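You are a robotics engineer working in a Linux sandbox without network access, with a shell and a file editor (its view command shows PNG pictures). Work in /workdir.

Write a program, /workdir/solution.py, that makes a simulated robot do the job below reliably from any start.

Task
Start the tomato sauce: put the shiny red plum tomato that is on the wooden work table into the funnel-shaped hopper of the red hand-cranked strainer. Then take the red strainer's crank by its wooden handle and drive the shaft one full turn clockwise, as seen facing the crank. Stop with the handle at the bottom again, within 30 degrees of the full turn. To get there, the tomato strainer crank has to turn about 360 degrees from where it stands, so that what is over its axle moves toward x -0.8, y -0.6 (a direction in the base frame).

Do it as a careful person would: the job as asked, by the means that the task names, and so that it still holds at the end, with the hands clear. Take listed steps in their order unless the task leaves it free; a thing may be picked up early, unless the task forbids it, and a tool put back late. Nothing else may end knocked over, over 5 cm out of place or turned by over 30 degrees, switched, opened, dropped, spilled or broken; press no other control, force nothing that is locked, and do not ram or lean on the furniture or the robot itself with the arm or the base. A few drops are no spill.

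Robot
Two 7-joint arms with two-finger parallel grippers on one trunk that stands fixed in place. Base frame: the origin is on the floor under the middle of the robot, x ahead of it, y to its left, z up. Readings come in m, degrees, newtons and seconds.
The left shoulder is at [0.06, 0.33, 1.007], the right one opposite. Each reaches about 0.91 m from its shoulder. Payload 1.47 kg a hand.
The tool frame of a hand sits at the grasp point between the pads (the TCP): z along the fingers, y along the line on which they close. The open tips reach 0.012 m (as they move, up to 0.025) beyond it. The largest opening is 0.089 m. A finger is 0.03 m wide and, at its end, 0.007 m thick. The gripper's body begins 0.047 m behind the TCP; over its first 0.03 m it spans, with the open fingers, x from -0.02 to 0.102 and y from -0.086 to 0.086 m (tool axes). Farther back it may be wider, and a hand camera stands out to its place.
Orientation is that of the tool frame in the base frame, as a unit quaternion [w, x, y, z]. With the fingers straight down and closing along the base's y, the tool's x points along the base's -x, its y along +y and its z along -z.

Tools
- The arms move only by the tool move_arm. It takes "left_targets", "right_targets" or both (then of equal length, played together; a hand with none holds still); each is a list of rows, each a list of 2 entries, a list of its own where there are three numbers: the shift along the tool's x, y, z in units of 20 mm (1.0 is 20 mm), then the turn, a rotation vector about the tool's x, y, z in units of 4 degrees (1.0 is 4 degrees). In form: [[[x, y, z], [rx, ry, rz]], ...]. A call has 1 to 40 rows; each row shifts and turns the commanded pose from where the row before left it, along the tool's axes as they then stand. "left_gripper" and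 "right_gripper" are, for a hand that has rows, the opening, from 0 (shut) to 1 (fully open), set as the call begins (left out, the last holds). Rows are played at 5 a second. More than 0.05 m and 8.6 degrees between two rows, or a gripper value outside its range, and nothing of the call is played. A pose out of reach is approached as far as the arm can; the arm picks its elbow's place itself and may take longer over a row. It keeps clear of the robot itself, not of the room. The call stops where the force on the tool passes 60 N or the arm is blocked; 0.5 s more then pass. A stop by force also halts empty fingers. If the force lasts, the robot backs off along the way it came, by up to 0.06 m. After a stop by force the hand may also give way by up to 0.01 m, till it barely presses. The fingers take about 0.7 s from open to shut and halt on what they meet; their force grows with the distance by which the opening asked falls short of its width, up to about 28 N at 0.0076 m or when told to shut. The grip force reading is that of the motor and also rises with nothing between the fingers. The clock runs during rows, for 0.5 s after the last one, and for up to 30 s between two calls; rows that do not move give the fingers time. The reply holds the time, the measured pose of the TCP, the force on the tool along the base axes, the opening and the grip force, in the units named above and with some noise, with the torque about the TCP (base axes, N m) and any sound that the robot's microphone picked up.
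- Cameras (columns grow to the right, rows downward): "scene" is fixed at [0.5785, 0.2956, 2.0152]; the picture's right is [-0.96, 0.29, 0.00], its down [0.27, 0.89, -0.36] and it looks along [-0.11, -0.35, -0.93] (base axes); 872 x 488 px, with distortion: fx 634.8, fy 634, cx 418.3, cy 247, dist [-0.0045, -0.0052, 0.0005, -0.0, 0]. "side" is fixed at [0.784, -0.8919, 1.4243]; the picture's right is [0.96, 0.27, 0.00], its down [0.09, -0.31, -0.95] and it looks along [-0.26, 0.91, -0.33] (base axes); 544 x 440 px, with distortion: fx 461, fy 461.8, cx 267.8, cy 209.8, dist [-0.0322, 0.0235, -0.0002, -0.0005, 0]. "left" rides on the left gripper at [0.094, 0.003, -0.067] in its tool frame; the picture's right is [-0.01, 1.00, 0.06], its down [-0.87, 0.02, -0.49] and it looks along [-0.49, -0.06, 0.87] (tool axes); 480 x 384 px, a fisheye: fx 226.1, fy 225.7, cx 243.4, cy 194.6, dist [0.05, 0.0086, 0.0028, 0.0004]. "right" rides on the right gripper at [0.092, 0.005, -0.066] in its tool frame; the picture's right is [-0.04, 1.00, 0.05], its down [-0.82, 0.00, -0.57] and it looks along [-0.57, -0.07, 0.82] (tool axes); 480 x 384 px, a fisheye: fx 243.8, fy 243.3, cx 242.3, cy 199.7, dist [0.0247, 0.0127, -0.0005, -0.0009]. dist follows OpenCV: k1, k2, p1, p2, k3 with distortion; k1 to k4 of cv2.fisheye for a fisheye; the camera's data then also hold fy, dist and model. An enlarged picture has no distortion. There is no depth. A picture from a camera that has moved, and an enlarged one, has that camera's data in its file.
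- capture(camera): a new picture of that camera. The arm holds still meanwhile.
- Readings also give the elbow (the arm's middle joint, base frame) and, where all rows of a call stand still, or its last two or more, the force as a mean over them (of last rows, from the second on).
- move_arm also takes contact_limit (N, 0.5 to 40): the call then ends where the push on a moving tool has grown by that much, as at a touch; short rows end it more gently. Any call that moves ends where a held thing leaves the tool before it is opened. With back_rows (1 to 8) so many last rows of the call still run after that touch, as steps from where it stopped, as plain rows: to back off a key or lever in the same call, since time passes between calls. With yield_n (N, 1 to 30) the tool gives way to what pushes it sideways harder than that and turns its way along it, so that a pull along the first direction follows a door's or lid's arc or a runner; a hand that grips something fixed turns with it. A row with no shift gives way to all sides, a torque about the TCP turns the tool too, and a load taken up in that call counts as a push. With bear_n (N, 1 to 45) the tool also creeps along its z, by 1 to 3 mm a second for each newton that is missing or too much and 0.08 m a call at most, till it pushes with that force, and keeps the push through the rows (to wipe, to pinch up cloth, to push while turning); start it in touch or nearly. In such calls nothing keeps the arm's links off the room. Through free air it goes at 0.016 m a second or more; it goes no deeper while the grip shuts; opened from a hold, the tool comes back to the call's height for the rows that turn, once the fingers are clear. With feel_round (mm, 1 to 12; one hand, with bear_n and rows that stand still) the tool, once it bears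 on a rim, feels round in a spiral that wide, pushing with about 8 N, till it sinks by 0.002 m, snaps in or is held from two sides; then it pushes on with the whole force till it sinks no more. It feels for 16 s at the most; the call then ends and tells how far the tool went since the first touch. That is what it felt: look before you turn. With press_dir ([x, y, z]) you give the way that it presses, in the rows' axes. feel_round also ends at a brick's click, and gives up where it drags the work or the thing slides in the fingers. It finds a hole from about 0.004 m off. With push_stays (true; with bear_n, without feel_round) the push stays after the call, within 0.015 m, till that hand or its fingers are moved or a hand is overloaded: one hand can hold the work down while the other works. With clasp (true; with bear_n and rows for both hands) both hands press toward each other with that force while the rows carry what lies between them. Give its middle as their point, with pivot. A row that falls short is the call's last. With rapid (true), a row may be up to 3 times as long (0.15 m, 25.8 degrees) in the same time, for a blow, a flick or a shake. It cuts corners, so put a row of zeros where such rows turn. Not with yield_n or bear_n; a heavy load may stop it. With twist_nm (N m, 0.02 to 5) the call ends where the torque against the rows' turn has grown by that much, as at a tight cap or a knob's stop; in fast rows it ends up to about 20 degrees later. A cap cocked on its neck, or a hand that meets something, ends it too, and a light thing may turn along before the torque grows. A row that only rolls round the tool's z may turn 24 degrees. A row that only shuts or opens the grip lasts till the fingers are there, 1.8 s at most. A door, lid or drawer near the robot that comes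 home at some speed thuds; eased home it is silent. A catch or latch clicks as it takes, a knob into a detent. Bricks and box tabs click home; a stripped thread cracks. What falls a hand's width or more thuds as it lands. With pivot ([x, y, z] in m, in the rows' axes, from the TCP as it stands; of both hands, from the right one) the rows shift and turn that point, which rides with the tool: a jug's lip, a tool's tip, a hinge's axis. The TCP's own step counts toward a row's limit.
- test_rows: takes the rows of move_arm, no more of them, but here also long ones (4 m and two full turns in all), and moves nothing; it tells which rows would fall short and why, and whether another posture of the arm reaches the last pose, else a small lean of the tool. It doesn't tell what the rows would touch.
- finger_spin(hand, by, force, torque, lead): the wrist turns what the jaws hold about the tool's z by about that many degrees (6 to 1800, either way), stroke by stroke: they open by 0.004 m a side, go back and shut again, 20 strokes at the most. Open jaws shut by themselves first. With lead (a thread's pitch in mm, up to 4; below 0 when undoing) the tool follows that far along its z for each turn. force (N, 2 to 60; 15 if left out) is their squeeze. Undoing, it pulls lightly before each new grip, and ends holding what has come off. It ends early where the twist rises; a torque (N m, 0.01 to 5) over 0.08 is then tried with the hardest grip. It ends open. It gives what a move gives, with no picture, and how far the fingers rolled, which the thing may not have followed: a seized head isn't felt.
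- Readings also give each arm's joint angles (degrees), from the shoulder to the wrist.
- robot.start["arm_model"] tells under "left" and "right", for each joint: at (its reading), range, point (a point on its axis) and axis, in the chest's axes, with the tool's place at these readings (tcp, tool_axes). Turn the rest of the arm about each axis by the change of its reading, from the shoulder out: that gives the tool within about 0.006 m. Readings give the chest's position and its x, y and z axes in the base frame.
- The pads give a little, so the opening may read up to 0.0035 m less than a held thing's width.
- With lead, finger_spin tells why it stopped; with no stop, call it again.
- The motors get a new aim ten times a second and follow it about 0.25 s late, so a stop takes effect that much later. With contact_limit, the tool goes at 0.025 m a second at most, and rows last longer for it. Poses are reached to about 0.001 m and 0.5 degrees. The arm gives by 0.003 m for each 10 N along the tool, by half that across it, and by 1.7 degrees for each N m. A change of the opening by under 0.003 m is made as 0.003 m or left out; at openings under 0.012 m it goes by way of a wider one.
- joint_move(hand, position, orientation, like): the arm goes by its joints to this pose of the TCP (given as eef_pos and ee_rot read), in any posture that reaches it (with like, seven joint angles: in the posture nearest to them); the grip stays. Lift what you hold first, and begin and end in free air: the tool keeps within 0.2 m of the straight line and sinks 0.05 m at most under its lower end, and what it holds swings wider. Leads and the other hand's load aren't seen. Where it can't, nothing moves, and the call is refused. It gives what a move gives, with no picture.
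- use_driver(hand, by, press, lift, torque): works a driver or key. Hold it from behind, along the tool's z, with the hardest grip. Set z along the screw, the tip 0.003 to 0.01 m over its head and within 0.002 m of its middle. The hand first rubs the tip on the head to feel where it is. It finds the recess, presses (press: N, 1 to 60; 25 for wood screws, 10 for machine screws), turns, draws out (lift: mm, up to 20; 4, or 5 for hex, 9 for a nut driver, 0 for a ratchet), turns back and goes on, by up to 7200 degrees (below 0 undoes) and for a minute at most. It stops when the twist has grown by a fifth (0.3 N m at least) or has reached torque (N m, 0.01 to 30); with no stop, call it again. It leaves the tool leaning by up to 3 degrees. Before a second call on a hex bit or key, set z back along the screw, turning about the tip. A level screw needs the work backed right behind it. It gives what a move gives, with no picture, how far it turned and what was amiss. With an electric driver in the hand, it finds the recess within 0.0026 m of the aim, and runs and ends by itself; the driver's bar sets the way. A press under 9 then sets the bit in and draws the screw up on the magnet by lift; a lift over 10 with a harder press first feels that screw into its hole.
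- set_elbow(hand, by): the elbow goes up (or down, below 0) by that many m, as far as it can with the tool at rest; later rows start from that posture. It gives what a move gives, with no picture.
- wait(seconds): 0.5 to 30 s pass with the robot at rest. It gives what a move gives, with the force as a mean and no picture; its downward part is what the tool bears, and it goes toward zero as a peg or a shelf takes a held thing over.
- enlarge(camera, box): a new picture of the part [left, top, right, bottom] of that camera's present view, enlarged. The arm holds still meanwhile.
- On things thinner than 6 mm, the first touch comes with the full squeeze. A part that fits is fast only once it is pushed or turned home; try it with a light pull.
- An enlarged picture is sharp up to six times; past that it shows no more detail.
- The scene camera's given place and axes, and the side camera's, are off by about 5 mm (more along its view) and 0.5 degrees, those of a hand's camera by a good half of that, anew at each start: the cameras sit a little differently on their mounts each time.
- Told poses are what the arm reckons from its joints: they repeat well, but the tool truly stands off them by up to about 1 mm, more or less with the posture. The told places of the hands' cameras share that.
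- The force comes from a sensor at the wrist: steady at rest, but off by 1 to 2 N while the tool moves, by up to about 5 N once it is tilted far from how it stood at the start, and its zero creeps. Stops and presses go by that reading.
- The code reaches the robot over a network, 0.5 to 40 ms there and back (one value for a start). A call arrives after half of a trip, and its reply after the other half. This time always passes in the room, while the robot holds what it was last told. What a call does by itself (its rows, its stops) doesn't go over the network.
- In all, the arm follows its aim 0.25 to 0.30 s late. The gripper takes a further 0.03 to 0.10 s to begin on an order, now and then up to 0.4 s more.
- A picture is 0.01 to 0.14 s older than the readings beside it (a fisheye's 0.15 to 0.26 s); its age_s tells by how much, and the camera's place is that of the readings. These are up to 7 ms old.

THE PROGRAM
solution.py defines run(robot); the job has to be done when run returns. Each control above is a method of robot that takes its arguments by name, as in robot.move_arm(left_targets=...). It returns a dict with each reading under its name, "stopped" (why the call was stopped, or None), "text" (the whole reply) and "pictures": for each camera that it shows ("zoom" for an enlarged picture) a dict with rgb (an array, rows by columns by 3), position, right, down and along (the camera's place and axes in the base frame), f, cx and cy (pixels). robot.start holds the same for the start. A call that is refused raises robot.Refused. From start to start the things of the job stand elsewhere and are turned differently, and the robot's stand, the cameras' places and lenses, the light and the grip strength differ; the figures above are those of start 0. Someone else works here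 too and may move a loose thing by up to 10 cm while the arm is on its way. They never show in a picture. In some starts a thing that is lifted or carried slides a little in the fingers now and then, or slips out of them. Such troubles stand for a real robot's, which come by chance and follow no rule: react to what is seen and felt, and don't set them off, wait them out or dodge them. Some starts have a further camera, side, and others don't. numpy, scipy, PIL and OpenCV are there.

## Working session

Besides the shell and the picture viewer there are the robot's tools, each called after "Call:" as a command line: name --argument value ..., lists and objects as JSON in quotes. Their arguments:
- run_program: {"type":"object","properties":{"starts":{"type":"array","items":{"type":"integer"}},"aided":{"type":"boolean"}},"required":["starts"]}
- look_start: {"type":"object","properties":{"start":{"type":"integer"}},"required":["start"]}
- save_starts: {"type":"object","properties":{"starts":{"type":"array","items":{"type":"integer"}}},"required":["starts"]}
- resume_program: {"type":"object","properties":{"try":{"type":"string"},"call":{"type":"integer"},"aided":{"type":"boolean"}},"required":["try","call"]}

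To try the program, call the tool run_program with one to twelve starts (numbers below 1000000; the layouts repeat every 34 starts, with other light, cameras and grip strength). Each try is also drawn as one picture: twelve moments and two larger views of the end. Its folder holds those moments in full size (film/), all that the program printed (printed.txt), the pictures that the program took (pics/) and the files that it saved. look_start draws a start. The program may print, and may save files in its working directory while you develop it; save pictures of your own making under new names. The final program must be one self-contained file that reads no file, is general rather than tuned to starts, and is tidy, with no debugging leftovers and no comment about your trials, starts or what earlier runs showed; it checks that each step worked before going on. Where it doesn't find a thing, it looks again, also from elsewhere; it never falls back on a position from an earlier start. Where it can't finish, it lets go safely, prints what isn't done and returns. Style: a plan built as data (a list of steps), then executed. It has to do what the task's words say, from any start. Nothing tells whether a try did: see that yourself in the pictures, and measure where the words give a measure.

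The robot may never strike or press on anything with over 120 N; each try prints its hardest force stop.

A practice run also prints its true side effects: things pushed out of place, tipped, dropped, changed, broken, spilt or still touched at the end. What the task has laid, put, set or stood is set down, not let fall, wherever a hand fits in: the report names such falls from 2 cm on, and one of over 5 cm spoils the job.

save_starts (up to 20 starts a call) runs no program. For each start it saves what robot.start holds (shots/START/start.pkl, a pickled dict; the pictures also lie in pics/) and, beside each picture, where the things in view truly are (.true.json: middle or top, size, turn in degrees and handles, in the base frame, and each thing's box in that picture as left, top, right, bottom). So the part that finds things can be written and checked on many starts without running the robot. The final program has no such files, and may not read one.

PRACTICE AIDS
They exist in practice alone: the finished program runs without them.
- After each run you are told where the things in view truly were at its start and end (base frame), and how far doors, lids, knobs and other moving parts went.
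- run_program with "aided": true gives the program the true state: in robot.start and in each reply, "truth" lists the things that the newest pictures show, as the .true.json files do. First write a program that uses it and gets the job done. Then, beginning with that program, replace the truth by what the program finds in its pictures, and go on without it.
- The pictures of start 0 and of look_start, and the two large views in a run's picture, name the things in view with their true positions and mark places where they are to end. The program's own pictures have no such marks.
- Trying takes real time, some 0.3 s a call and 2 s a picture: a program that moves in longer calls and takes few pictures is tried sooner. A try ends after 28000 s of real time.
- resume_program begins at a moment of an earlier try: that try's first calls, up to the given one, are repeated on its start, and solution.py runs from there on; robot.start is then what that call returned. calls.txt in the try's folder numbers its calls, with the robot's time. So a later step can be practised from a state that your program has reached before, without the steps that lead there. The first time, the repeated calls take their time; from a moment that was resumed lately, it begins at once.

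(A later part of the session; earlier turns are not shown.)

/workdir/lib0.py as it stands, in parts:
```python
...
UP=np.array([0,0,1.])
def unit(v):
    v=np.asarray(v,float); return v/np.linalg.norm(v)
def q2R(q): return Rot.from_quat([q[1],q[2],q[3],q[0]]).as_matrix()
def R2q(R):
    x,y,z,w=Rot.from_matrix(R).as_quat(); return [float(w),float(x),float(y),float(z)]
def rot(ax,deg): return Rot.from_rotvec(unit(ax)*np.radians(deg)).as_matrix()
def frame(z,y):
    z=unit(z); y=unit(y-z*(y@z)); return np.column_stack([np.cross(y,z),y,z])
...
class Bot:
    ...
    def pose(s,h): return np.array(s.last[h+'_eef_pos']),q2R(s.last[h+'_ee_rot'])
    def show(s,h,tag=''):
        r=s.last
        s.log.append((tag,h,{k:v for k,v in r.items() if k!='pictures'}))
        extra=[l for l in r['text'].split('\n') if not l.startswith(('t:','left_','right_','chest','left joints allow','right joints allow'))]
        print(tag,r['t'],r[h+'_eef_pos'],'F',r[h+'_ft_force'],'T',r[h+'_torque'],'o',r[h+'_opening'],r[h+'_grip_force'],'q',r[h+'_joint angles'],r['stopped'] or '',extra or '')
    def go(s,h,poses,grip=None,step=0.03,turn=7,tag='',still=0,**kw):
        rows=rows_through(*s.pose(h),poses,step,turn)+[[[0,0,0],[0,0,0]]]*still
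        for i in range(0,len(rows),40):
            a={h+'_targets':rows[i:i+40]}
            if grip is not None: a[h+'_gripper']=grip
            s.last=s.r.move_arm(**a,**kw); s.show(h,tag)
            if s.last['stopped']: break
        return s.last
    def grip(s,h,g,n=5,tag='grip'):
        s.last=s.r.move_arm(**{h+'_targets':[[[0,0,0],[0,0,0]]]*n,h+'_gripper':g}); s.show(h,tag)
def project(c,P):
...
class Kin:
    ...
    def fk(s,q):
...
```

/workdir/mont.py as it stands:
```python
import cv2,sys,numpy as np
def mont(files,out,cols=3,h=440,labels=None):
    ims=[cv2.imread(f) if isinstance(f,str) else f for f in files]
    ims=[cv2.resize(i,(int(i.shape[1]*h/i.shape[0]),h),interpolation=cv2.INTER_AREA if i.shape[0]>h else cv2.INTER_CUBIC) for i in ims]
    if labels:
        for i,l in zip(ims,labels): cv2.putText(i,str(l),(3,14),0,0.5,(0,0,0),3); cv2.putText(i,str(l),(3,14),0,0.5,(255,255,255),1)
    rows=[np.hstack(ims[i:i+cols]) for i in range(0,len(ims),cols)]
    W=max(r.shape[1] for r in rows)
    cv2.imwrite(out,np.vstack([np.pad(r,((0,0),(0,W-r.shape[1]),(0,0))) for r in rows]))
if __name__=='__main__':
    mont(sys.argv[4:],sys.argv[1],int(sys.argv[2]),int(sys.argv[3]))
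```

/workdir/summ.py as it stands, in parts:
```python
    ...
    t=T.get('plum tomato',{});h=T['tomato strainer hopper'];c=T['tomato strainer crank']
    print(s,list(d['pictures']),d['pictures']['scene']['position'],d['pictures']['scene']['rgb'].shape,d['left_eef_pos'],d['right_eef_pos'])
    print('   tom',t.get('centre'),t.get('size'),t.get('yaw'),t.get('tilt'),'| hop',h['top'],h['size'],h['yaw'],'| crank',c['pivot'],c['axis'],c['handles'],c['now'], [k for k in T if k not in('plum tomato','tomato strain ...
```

View /workdir/pics/a.png

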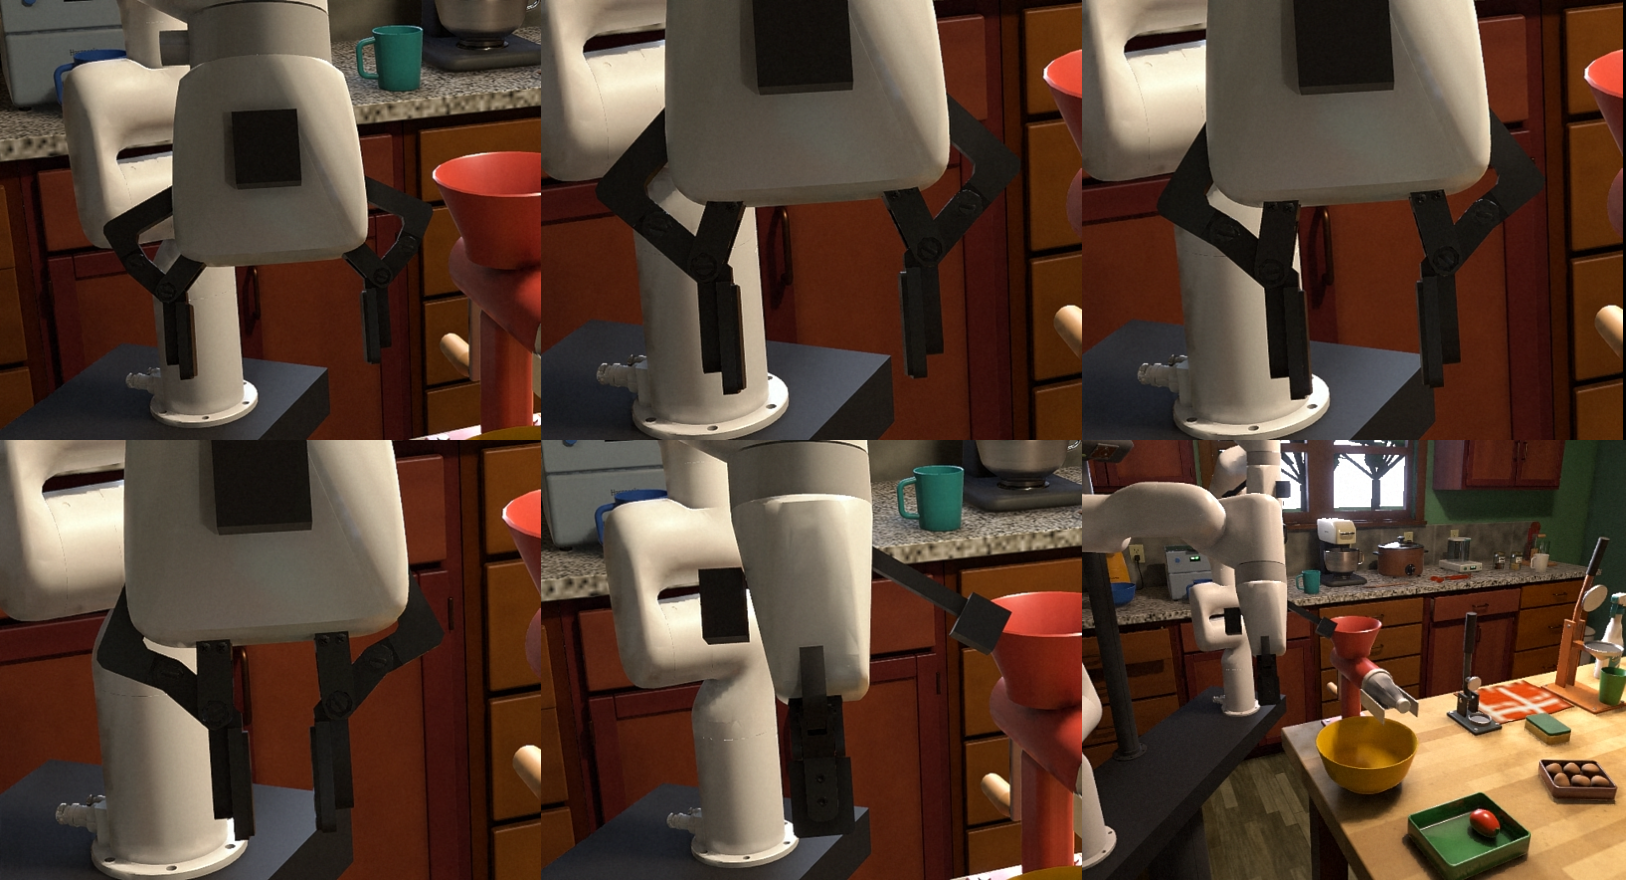

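```bash
cd /workdir && cat > t1.py <<'E'
from lib0 import *
import json
from mont import mont
def rect(f,O,U,V,ur,vr,sc=3000,grid=0.02):
    c=json.load(open(f+'.json'));im=cv2.imread(f+'.png')
    im=(255*(im/255.)**0.6).astype(np.uint8)
    u=np.arange(ur[0],ur[1],1/sc);v=np.arange(vr[0],vr[1],1/sc)
    P=O+u[None,:,None]*U+v[:,None,None]*V
    m=project(c,P).astype(np.float32)
    o=cv2.remap(im,m[...,0],m[...,1],cv2.INTER_LINEAR)
    o2=o.copy()
    for g in np.arange(-1,1,grid):
        x=int(round((g-ur[0])*sc));y=int(round((g-vr[0])*sc))
        cv2.line(o2,(x,0),(x,9999),(255,255,0),1);cv2.line(o2,(0,y),(9999,y),(255,255,0),1)
    o=cv2.addWeighted(o,.65,o2,.35,0)
    for g in np.arange(-1,1,grid):
        x=int(round((g-ur[0])*sc));y=int(round((g-vr[0])*sc))
        cv2.putText(o,'%d'%round(g*1000),(x,12),0,.4,(0,255,255));cv2.putText(o,'%d'%round(g*1000),(0,y),0,.4,(0,255,255))
    return o
if __name__=='__main__':
    L=pickle.load(open('runs/004_start0/log.pkl','rb'))
    r=[l[2] for l in L if l[0]=='jm'][0]; p=np.array(r['right_eef_pos']);R=q2R(r['right_ee_rot'])
    d='runs/004_start0/pics/'
    a=rect(d+'015_zoom',p,R[:,1],R[:,2],(-.09,.09),(-.2,.04))
    a0=rect(d+'010_zoom',p,R[:,1],R[:,2],(-.1,.1),(-.2,.04))
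    R=R@rot(UP,90)
    b=rect(d+'020_zoom',p,R[:,0],R[:,2],(-.09,.14),(-.2,.04))
    mont([a0,a,b],'pics/a.png',3,720)
    st=pickle.load(open('shots/0/start.pkl','rb'));K=Kin(st['arm_model']['right'])
    prev=st
    for tag,h,r in L:
        if tag in('mv','turn'):
            q=np.radians(prev['right_joint angles']);p0,R0,_,_=K.fk(q)
            q1=np.radians(r['right_joint angles']);p1,R1,_,_=K.fk(q1)
            rv=Rot.from_matrix(R1@R0.T).as_rotvec()
            for f in np.linspace(0,1,20):
                for it in range(3):
                    pp,RR,J,_=K.fk(q)
                    e=np.r_[p0+(p1-p0)*f-pp,Rot.from_matrix(Rot.from_rotvec(rv*f).as_matrix()@R0@RR.T).as_rotvec()]
                    q=q+J.T@np.linalg.solve(J@J.T+1e-5*np.eye(6),e)
            print(tag,np.degrees(q-q1).round(1),(p1-r['right_eef_pos']).round(4))
        prev=r
E
python t1.py
```

```text
mv [ 0.2 -0.  -0.1 -0.  -0.   0.   0. ] [0.0002 0.0002 0.0002]
mv [ 0. -0. -0. -0. -0.  0.  0.] [ 0.0004  0.     -0.0003]
mv [ 0.1 -0.  -0.1 -0.  -0.   0.   0. ] [ 0.0002  0.0004 -0.0002]
mv [-25.7   2.   22.9   0.    3.3  -0.2  -2.8] [ 0.0001 -0.0006 -0.    ]
turn [ 1.  -0.1 -0.9 -0.  -0.2  0.   0.1] [-0.0001 -0.0003  0.0004]
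turn [ 0.9 -0.1 -0.7 -0.  -0.1  0.   0.1] [-0.      0.0001 -0.    ]
turn [ 0.3 -0.  -0.3 -0.  -0.   0.   0. ] [-0.     -0.0004 -0.0003]
turn [ 1.2 -0.  -1.  -0.  -0.2  0.1  0.2] [-0.0001  0.0005  0.    ]
mv [ 0.2 -0.3  0.1 -0.  -0.2  0.2  0.1] [-0.0001 -0.0004 -0.0002]
mv [ 0.1 -0.1 -0.  -0.  -0.1  0.1  0.1] [0.0001 0.0003 0.0002]
mv [ 0.1 -0.2  0.1 -0.  -0.2  0.2  0.1] [-0.     -0.      0.0002]
mv [ 0. -0. -0. -0. -0.  0.  0.] [-0.0002 -0.0005  0.    ]
mv [ 0.3 -0.3  0.  -0.  -0.3  0.3  0.1] [ 0.0001 -0.     -0.0002]
mv [-0.7  0.6  0.1  0.1  0.5 -0.6 -0.4] [-0.     -0.0003 -0.    ]
```

View /workdir/pics/a.png

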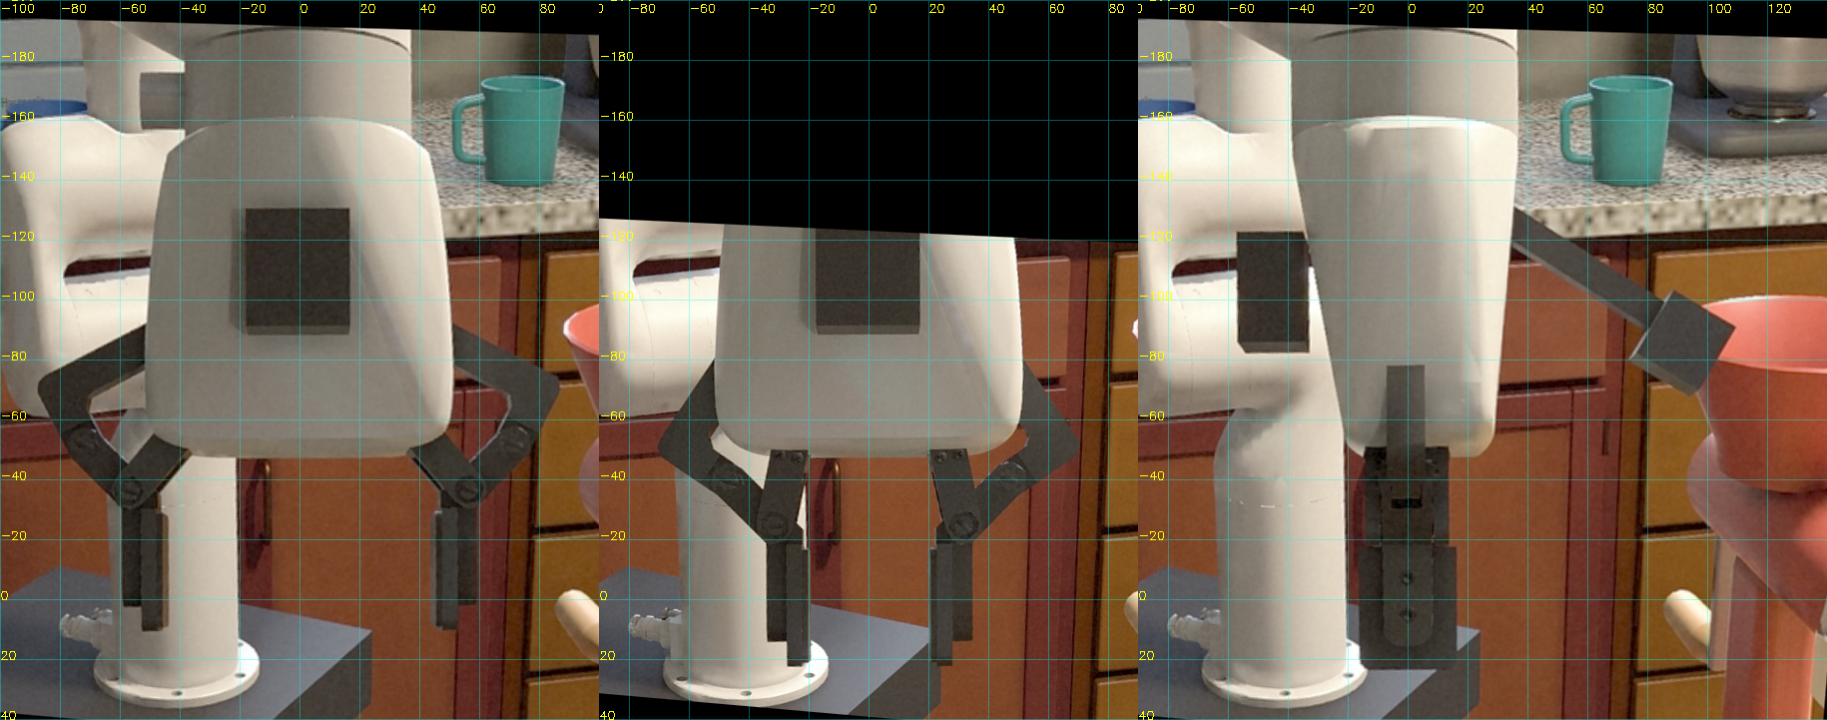

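```bash
cd /workdir && cat >> lib0.py <<'E'
def ik(K,p,R,q,it=60):
    for i in range(it):
        pp,RR,J,_=K.fk(q)
        e=np.r_[p-pp,Rot.from_matrix(R@RR.T).as_rotvec()]
        if np.abs(e).max()<1e-4: return q
        d=J.T@np.linalg.solve(J@J.T+1e-3*np.eye(6),e); d*=min(1,0.4/np.abs(d).max())
        q=np.clip(q+d,K.lim[:,0],K.lim[:,1])
    return None
E
cat > t2.py <<'E'
from lib0 import *
st=pickle.load(open('shots/0/start.pkl','rb'));K=Kin(st['arm_model']['left'])
a=unit([0.64,-0.77,0]);piv=np.array([0.468,0.138,1.032]);s=np.cross(UP,a)
for phi,flip in [(20,1),(35,1),(60,-1),(75,-1),(90,-1)]:
  for rho in (-30,0,30):
    R=rot(a,rho)@frame(np.sin(np.radians(phi))*a-np.cos(np.radians(phi))*UP,s*flip)
    for q7 in (-140,0,140):
        q=K.at.copy();q[6]=np.radians(q7);Q=[]
        for th in np.radians(np.arange(0,361,10)):
            q=ik(K,piv-0.06*a+0.115*(-np.cos(th)*UP+np.sin(th)*s),R,q)
            if q is None:break
            Q.append(q)
        else:
            Q=np.degrees(Q);print(phi,flip,rho,Q.min(0).round(),Q.max(0).round())
E
python t2.py
```

```text
20 1 -30 [  8. -29. -16.  99.  32.  61. 115.] [ 17.   5.   0. 145.  40.  95. 143.]
20 1 -30 [ 28. -31. -37.  99.  27.  58. 114.] [ 36.   6. -15. 146.  37.  94. 149.]
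20 1 0 [ -1. -43.   4. 117.  17.  35. 122.] [  9. -13.  22. 155.  30.  74. 146.]
20 1 0 [ 32. -40. -26. 117.   4.  32. 129.] [ 35. -14.  -0. 156.  11.  71. 162.]
20 1 30 [-24. -64.  31. 134.  16.   9. 123.] [ -5. -26.  58. 163.  36.  58. 145.]
20 1 30 [ -3. -48.   2. 134. -29.  10. 146.] [ 19. -21.  31. 165.  -7.  56. 175.]
35 1 -30 [ 36. -43. -49. 114.  30.  43. 106.] [ 46.  -2. -17. 158.  49.  78. 148.]
35 1 0 [  2. -53.  -4. 128.  29.  23.  98.] [ 16. -17.  20. 165.  55.  61. 137.]
35 1 0 [ 36. -51. -42. 130.   7.  13. 118.] [ 49. -23.  -4. 168.  21.  55. 159.]
35 1 30 [ -42.  -54.    4.  114. -143.  -54. -172.] [  6. -12.  42. 168. -56.  -5. -67.]
35 1 30 [ -3. -66.  -2. 144.  22. -17. 101.] [ 28. -19.  45. 174.  51.  42. 142.]
35 1 30 [ -3. -55. -28. 144. -31. -15. 147.] [ 36. -19.  23. 175. -14.  42. 175.]
60 -1 -30 [  14.  -56.  -30.  134.   59.   39. -105.] [ 22.  -7.   1. 171.  92.  65. -54.]
60 -1 -30 [ 48. -65. -80. 138.  28.   1. -71.] [ 74. -46. -25. 177.  39.  41. -31.]
60 -1 -30 [ 66. -86. -98. 137. -56.   2. -15.] [ 81. -65. -50. 176. -31.  43.  16.]
60 -1 0 [  21.  -63.  -69.  143.   40.  -28. -141.] [ 84. -22.   9. 179. 108.  37. -59.]
60 -1 0 [  64.  -35. -140.  122. -114.  -90.    0.] [119.  58. -78. 170. -64. -24.  78.]
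60 -1 30 [  10.  -51.  -71.  134. -175.  -65.  -29.] [ 72.   8.  -1. 174. -36.  17.  94.]
60 -1 30 [  24.  -53.  -81.  128. -175.  -25.   76.] [  77.  -34.   -1.  167. -146.   16.  118.]
75 -1 -30 [   5.  -63.  -37.  143.   77.   34. -123.] [ 25.  -6.   6. 177. 118.  66. -67.]
75 -1 0 [  -2.  -63.  -49.  147.   74.   15. -160.] [ 42. -17.  15. 178. 133.  58. -89.]
75 -1 0 [  49.  -85. -109.  130. -165.  -35.   38.] [  86.  -36.  -45.  170. -115.   13.   77.]
75 -1 30 [  45.  -83. -122.  143. -175.  -58.  -72.] [108. -40. -44. 175. -42.  23.  56.]
90 -1 0 [  70. -103. -119.  129. -175.  -17.   53.] [  86.  -73.  -64.  171. -143.   15.   84.]
90 -1 30 [  70. -103. -119.  129. -175.  -17.   23.] [  86.  -73.  -64.  171. -143.   15.   54.]
```

```bash
cd /workdir && cat lib0.py > solution.py; cat >> solution.py <<'E'
def run(robot):
    b=Bot(robot)
    T={t['name']:t for t in robot.start['truth']}
    c=T['tomato strainer crank'];a=unit(c['axis']);piv=np.array(c['pivot']);s=np.cross(UP,a)
    hop=np.array(T['tomato strainer hopper']['top']);tom=np.array(T['plum tomato']['centre'])
    def zoom(P,half=45,cam='side'):
        u=project(robot.start['pictures'][cam],P); return robot.enlarge(camera=cam,box=[int(u[0]-half),int(u[1]-half),int(u[0]+half),min(438,int(u[1]+half))])
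    def tr(r,n):
        print('   ',[{k:v for k,v in t.items() if k in('centre','now','tilt','yaw','size','foot_top_z')} for t in r['truth'] if n in t['name']])
    K=Kin(robot.start['arm_model']['right'])
    r=unit((tom-[.06,-.33,0])*[1,1,0]); d=rot(UP,-30)@r
    R=frame(np.sin(.55)*d-np.cos(.55)*UP,-np.cross(UP,d))
    g=tom-0.012*R[:,2]
    P=g+0.25*UP-0.1*r
    q=K.at.copy();q[6]=0;q[0]=0.2;q=ik(K,P,R,q);print(np.degrees(q))
    b.last=robot.joint_move(hand='right',position=P.tolist(),orientation=R2q(R),like=np.degrees(q).tolist()); b.show('right','jm')
    robot.capture(camera='right')
    b.go('right',[(g-0.08*R[:,2],R)],grip=0.75)
    print(robot.capture(camera='right')['truth'])
    b.go('right',[(g,R)],contact_limit=6); zoom(tom); robot.capture(camera='right')
    for o in (0.052,0.049,0.046,0.043,0.040,0.037,0.03,0): b.grip('right',o/0.089,4)
    tr(zoom(tom),'plum')
    b.go('right',[(g+0.06*UP,R),(P,R)]); tr(robot.capture(camera='right'),'plum')
    r=unit((hop-[.06,-.33,0])*[1,1,0]);R2=frame(np.sin(.25)*r-np.cos(.25)*UP,-np.cross(UP,r))
    b.go('right',[(P+0.07*UP-0.03*r,R),(hop+0.14*UP,R2)]);robot.capture(camera='right')
    b.go('right',[(hop+0.06*UP,R2)])
    b.go('right',[(hop+0.02*UP,R2)],contact_limit=4,step=0.003);tr(zoom(hop),'plum');robot.capture(camera='right')
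    b.grip('right',0.056/0.089);tr(zoom(hop,cam='scene',half=70),'plum')
    b.go('right',[(hop+0.14*UP,R2)]);tr(robot.capture(camera='right'),'plum')
    b.go('right',[(np.array([0.45,-0.25,1.25]),R2)])
    K=Kin(robot.start['arm_model']['left'])
    phi=np.radians(25);R=rot(a,-10)@frame(np.sin(phi)*a-np.cos(phi)*UP,s)
    H=lambda th:piv-0.058*a+0.115*(-np.cos(th)*UP+np.sin(th)*s)
    P=H(0)-0.12*a+0.25*UP
    q=K.at.copy();q[6]=2.4;q=ik(K,P,R,q);print(np.degrees(q))
    b.last=robot.joint_move(hand='left',position=P.tolist(),orientation=R2q(R),like=np.degrees(q).tolist()); b.show('left','jm')
    robot.capture(camera='left')
    b.go('left',[(H(0)-0.07*R[:,2],R)],grip=0.6);robot.capture(camera='left')
    b.go('left',[(H(0),R)]);robot.capture(camera='left')
    b.grip('left',0);robot.capture(camera='left')
    for k in range(12):
        b.go('left',[(H(t),R) for t in np.radians(np.arange(k*30+5,k*30+31,5))],tag='c%d'%(k*30+30))
        if b.last['stopped']: break
        tr(robot.capture(camera='left'),'crank')
    b.grip('left',0.6)
    b.go('left',[(b.pose('left')[0]-0.1*R[:,2],R)],grip=0.6)
    pickle.dump(b.log,open('log.pkl','wb'))
E
```

```text
(no output)
```

Call:
run_program --starts '[0]' --aided true

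```text
start 0: the program ran to its end; ended at 77 s after 63 calls; force stops 0; side effects: plum tomato broken; picture: runs/005_start0/film.png
truly, at the start (base frame, m): plum tomato middle [0.828, -0.204, 0.881], turned -136.0 degrees; tomato strainer hopper top [0.513, 0.084, 1.066], turned 40.0 degrees; tomato strainer crank middle [0.448, 0.163, 0.948], turned to 0.0 degrees (shut 0.0, open 360.0)
truly, at the end (base frame, m): plum tomato middle [0.51, 0.082, 1.084], turned -63.0 degrees; tomato strainer hopper top [0.513, 0.084, 1.066], turned 40.0 degrees; tomato strainer crank middle [0.45, 0.164, 0.948], turned to 361.9 degrees (shut 0.0, open 360.0); nutcracker lever middle [0.774, 0.238, 1.029], turned to -0.0 degrees (shut 0.0, open 85.0); sauce bowl middle [0.593, -0.101, 0.904], turned -4.0 degrees
truly, parts that move: tomato strainer crank turns from 0 (shut) to 360 (open) degrees: 0 at the start, -0.2 to 362.1 on the way, 361.9 at the end; nutcracker lever turns from 0 (shut) to 85 (open) degrees: -0 at the start, -0 to -0 on the way, -0 at the end
8.3, 141.4, 26.4, 41.8, 120.0]  
    [{'centre': [0.479, 0.189, 0.958], 'now': 29.1}]
c60 55.0 [0.5069, 0.246, 0.9739] F [-4.5, -1.9, -3.2] T [0.33, -0.25, -0.08] o 0.0244 27.8 q [33.0, -11.0, -31.0, 131.1, 25.2, 51.0, 119.0]  
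    [{'centre': [0.503, 0.209, 0.989], 'now': 59.2}]
c90 56.8 [0.5196, 0.2566, 1.0316] F [-2.9, -2.5, -4.6] T [0.29, -0.14, -0.1] o 0.0244 27.5 q [31.3, -11.3, -30.8, 121.9, 22.4, 60.5, 122.5]  
    [{'centre': [0.513, 0.216, 1.029], 'now': 87.9}]
c120 58.6 [0.5102, 0.2489, 1.0944] F [1.7, -1.7, -5.2] T [0.32, -0.21, -0.05] o 0.0252 27.8 q [33.6, -15.6, -30.6, 115.9, 18.1, 67.3, 129.8]  
    [{'centre': [0.505, 0.21, 1.071], 'now': 117.4}]
c150 60.4 [0.4792, 0.2241, 1.1397] F [7.8, 3.6, 4.0] T [0.23, -0.36, 0.22] o 0.0252 27.9 q [33.0, -21.7, -25.1, 114.9, 15.4, 71.3, 138.0]  
    [{'centre': [0.483, 0.192, 1.103], 'now': 147.3}]
c180 62.2 [0.4295, 0.1832, 1.1505] F [1.4, 4.5, 7.7] T [0.08, -0.33, 0.18] o 0.0244 28.1 q [34.6, -29.0, -19.1, 119.9, 13.6, 71.7, 145.9]  
    [{'centre': [0.447, 0.162, 1.116], 'now': 180.7}]
c210 64.0 [0.3844, 0.1457, 1.128] F [-0.8, 5.6, 1.6] T [0.16, -0.23, 0.04] o 0.0241 27.8 q [34.2, -34.8, -11.8, 128.4, 13.7, 68.7, 152.2]  
    [{'centre': [0.414, 0.135, 1.105], 'now': 210.8}]
c240 65.8 [0.3545, 0.1202, 1.0886] F [1.2, 9.6, 0.4] T [0.19, -0.31, 0.09] o 0.0244 27.9 q [35.2, -39.8, -7.4, 139.0, 14.5, 61.0, 155.6]  
    [{'centre': [0.392, 0.117, 1.076], 'now': 238.7}]
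c270 67.6 [0.3415, 0.109, 1.0334] F [0.0, 9.9, 2.7] T [0.1, -0.27, 0.03] o 0.0241 27.9 q [36.7, -40.8, -6.4, 148.7, 16.4, 52.1, 154.9]  
    [{'centre': [0.383, 0.109, 1.038], 'now': 266.0}]
c300 69.5 [0.3492, 0.1151, 0.9707] F [-8.2, 1.0, 0.6] T [0.14, -0.35, -0.16] o 0.0244 27.7 q [36.9, -36.5, -8.1, 155.8, 19.2, 42.0, 148.7]  
    [{'centre': [0.389, 0.114, 0.996], 'now': 295.2}]
c330 71.3 [0.3818, 0.1427, 0.9235] F [-8.8, -9.0, -12.6] T [0.39, -0.31, -0.23] o 0.0237 27.5 q [38.5, -27.7, -15.9, 156.5, 20.5, 34.7, 139.3]  
    [{'centre': [0.413, 0.134, 0.961], 'now': 327.7}]
c360 73.1 [0.4332, 0.1849, 0.9133] F [2.9, -6.5, -21.3] T [0.33, 0.07, -0.19] o 0.0241 28.0 q [39.1, -19.3, -26.2, 150.1, 25.2, 35.5, 126.5]  
    [{'centre': [0.45, 0.165, 0.948], 'now': 362.1}]
grip 75.7 [0.433, 0.1847, 0.9132] F [-0.1, 0.1, -0.1] T [0.0, -0.01, 0.0] o 0.0532 0.1 q [39.1, -19.2, -26.2, 150.0, 25.6, 35.7, 126.2]  
 77.1 [0.4191, 0.2306, 1.0109] F [0.0, 0.2, 0.1] T [-0.01, 0.01, 0.0] o 0.0532 0.1 q [28.3, -33.5, -22.2, 144.7, 14.6, 53.3, 133.5]
```

```bash
cd /workdir && head -38 runs/005_start0/printed.txt | sed 's/ q \[[^]]*\]//' | cut -c1-330; ls runs/005_start0/pics/*.png | xargs -n1 basename | tr '\n' ' '; python mont.py pics/a.png 5 320 $(ls runs/005_start0/pics/*.png | sed -n 5,24p)
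```

```text
[ 11.40115302  20.14169933   4.7020529   73.13730601 -22.24701501
  62.17157802  42.30674936]
jm 4.3 [0.7231, -0.2179, 1.1414] F [0.4, 0.2, 0.4] T [-0.01, 0.07, -0.01] o 0.0888 0.0  
 6.3 [0.7834, -0.1864, 0.9615] F [-0.2, -0.2, 0.8] T [0.04, 0.02, 0.02] o 0.0668 0.0  
[{'name': 'plum tomato', 'centre': [0.828, -0.204, 0.881], 'size': [0.04, 0.058, 0.04], 'yaw': -136.0, 'tilt': 17, 'foot_top_z': [0.852, 0.909]}, {'name': 'tomato strainer hopper', 'top': [0.513, 0.084, 1.066], 'size': [0.08, 0.08], 'yaw': 40.0}, {'name': 'tomato strainer crank', 'centre': [0.448, 0.163, 0.948], 'handles': [[0.4
 10.2 [0.8219, -0.2016, 0.8899] F [0.4, -0.3, 0.2] T [0.03, 0.08, -0.01] o 0.0668 0.0  
grip 11.8 [0.8217, -0.2016, 0.8887] F [0.5, -0.3, 0.2] T [0.04, 0.09, 0.01] o 0.052 0.1  
grip 13.2 [0.8217, -0.2016, 0.8888] F [0.7, -0.5, 0.4] T [0.05, 0.11, 0.01] o 0.0488 0.0  
grip 14.6 [0.8217, -0.2018, 0.8891] F [0.4, -0.7, 0.9] T [0.01, 0.08, 0.01] o 0.046 0.5  
grip 16.0 [0.8215, -0.2021, 0.8893] F [0.3, -0.6, 1.0] T [0.01, 0.1, 0.01] o 0.0432 0.3  
grip 17.6 [0.8215, -0.202, 0.8898] F [0.7, -0.3, 2.4] T [0.03, 0.06, 0.0] o 0.042 4.1  
grip 19.2 [0.8217, -0.2018, 0.8899] F [0.4, -0.4, 2.8] T [0.03, 0.06, 0.0] o 0.0408 10.3  
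grip 21.3 [0.8215, -0.2017, 0.8903] F [0.4, -0.2, 2.8] T [-0.04, 0.01, -0.02] o 0.0368 16.4  
grip 22.7 [0.8214, -0.2016, 0.8904] F [0.2, -0.2, 2.7] T [-0.03, 0.02, -0.02] o 0.0352 22.8  
    [{'centre': [0.828, -0.206, 0.879], 'size': [0.04, 0.058, 0.04], 'yaw': -133.0, 'tilt': 26, 'foot_top_z': [0.85, 0.908]}]
 25.7 [0.7239, -0.2185, 1.1396] F [0.4, 0.0, -0.2] T [0.0, 0.06, -0.02] o 0.0335 23.8  
    [{'centre': [0.73, -0.223, 1.129], 'size': [0.04, 0.058, 0.04], 'yaw': -130.0, 'tilt': 27, 'foot_top_z': [1.1, 1.158]}]
 29.5 [0.5143, 0.0847, 1.206] F [0.0, -0.3, -0.4] T [0.04, 0.0, 0.02] o 0.0335 23.7  
 30.7 [0.5137, 0.0834, 1.1264] F [0.3, -0.4, -0.3] T [0.05, 0.06, 0.03] o 0.0335 24.0  
 33.7 [0.5129, 0.085, 1.0994] F [0.3, -0.3, 0.3] T [0.03, 0.06, 0.02] o 0.0331 23.5 stopped in row 12 (right hand): the force on the tool changed by as much as was asked; the commanded pose now lies on the row's line, as far along as the tool got ["stopped in row 12 (right hand): the force on the tool changed by as much as was a
    [{'centre': [0.517, 0.086, 1.087], 'size': [0.04, 0.058, 0.04], 'yaw': -70.0, 'tilt': 24, 'foot_top_z': [1.055, 1.118]}]
grip 35.5 [0.5133, 0.0846, 1.0995] F [1.5, -1.6, 0.5] T [-0.02, 0.0, -0.02] o 0.0528 0.0  
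    [{'centre': [0.51, 0.082, 1.084], 'size': [0.04, 0.058, 0.04], 'yaw': -63.0, 'tilt': 26, 'foot_top_z': [1.055, 1.113]}]
 36.9 [0.5135, 0.0853, 1.205] F [0.7, 0.0, -0.3] T [0.0, 0.07, 0.01] o 0.0556 0.1  
    [{'centre': [0.51, 0.082, 1.084], 'size': [0.04, 0.058, 0.04], 'yaw': -63.0, 'tilt': 26, 'foot_top_z': [1.055, 1.113]}]
 40.0 [0.4479, -0.25, 1.2524] F [0.2, 0.3, -0.4] T [-0.04, 0.02, 0.01] o 0.0556 0.0  
[ 25.74507593 -44.34880002 -20.48898992 124.60300088   9.24885347
  84.69830932 141.28112451]
jm 46.2 [0.3544, 0.2754, 1.1673] F [-0.1, 0.1, -0.1] T [0.0, -0.01, 0.02] o 0.0888 0.0  
 48.3 [0.4201, 0.2132, 0.9784] F [-0.1, 0.1, 0.0] T [-0.01, -0.02, 0.01] o 0.0528 0.1  
 49.5 [0.4303, 0.1829, 0.9169] F [0.1, -0.1, -0.3] T [0.01, 0.02, 0.01] o 0.0528 0.2  
grip 51.4 [0.4302, 0.1827, 0.9168] F [-0.7, 0.0, -0.1] T [0.06, -0.18, -0.02] o 0.0244 27.7  
c30 53.2 [0.4735, 0.2184, 0.9295] F [-3.4, -1.0, -3.1] T [0.25, -0.24, -0.05] o 0.0244 27.9  
    [{'centre': [0.479, 0.189, 0.958], 'now': 29.1}]
c60 55.0 [0.5069, 0.246, 0.9739] F [-4.5, -1.9, -3.2] T [0.33, -0.25, -0.08] o 0.0244 27.8  
    [{'centre': [0.503, 0.209, 0.989], 'now': 59.2}]
c90 56.8 [0.5196, 0.2566, 1.0316] F [-2.9, -2.5, -4.6] T [0.29, -0.14, -0.1] o 0.0244 27.5  
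    [{'centre': [0.513, 0.216, 1.029], 'now': 87.9}]
000_left.png 000_right.png 000_scene.png 000_side.png 002_right.png 005_right.png 007_zoom.png 008_right.png 020_zoom.png 022_right.png 025_right.png 028_zoom.png 029_right.png 032_zoom.png 034_right.png 038_left.png 040_left.png 042_left.png 045_left.png 047_left.png 049_left.png 052_left.png 054_left.png 056_left.png 059_left.png 061_left.png 063_left.png 066_left.png 068_left.png 070_left.png 073_left.png 
```

View /workdir/pics/a.png

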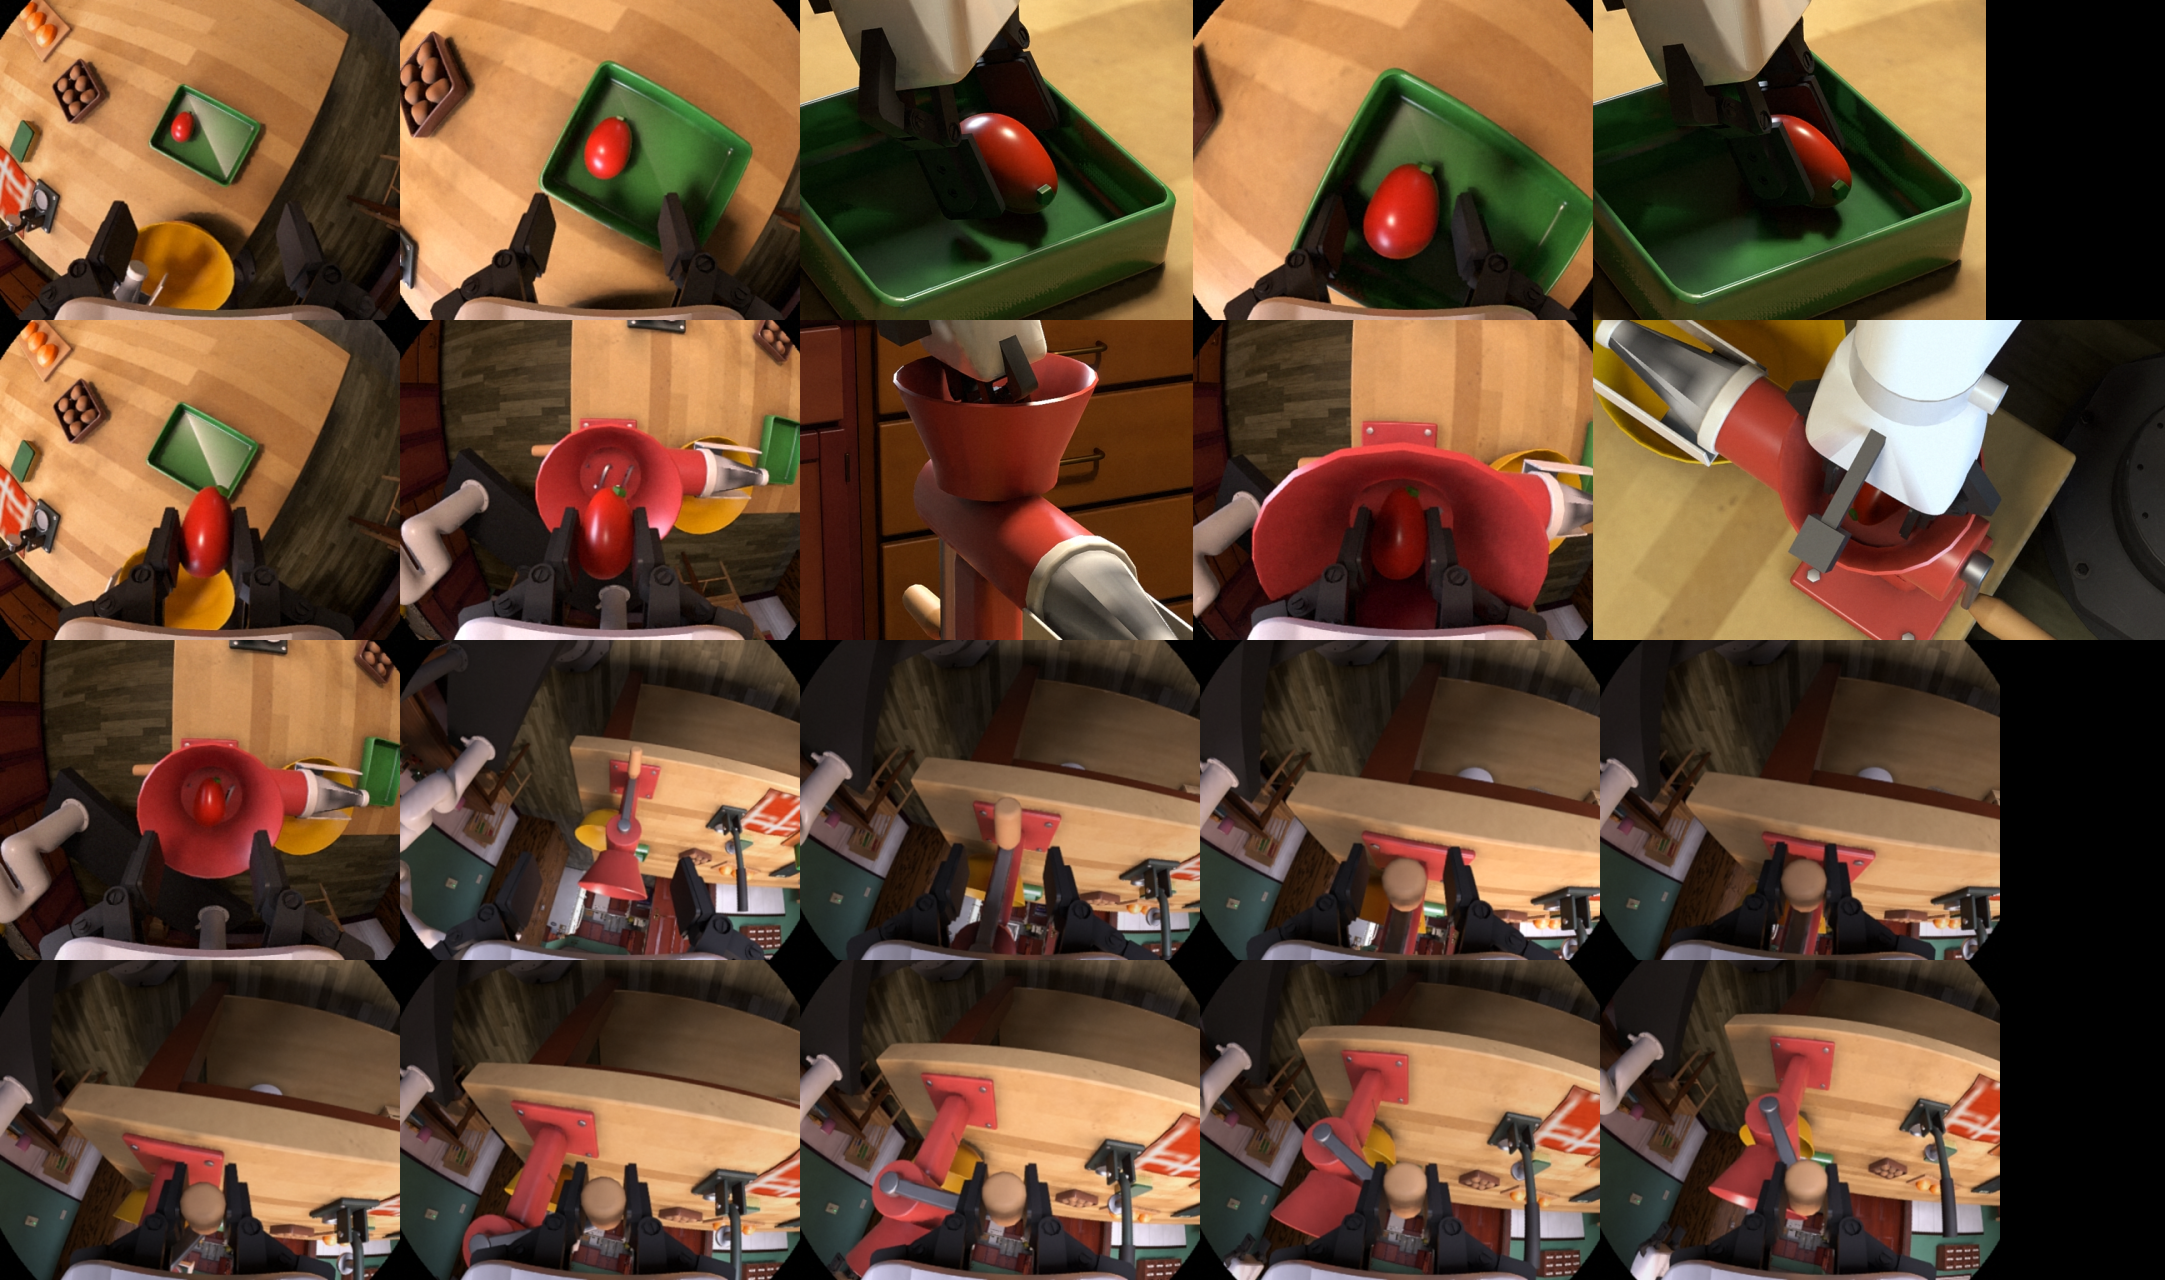

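```bash
cd /workdir && cat > t3.py <<'E'
from t1 import *
yaw=np.radians(39.6-90);a=np.array([np.cos(yaw),np.sin(yaw),0]);piv=np.array([0.468,0.138,1.032]);s=np.cross(UP,a)
d='runs/003_start0/pics/'
ims=[rect(d+'006_zoom',piv,a,-UP,(-.11,.26),(-.13,.2),2000),
rect(d+'002_zoom',piv+0.105*UP,a,-s,(-.04,.2),(-.12,.12),2750),
rect(d+'002_zoom',piv-0.167*UP,a,-s,(-.12,.14),(-.12,.12),2750),
rect('runs/005_start0/pics/034_right',piv,a,-s,(-.02,.35),(-.165,.165),2000),
rect('runs/005_start0/pics/052_left',piv,-s,-UP,(-.14,.1),(-.12,.12),2750),
rect(d+'001_zoom',piv+.07*a,np.array([0.9615,0.2748,0]),-UP,(-.1,.16),(-.13,.11),2750)]
mont(ims,'pics/a.png',3,660)
E
python t3.py
```

```text
(no output)
```

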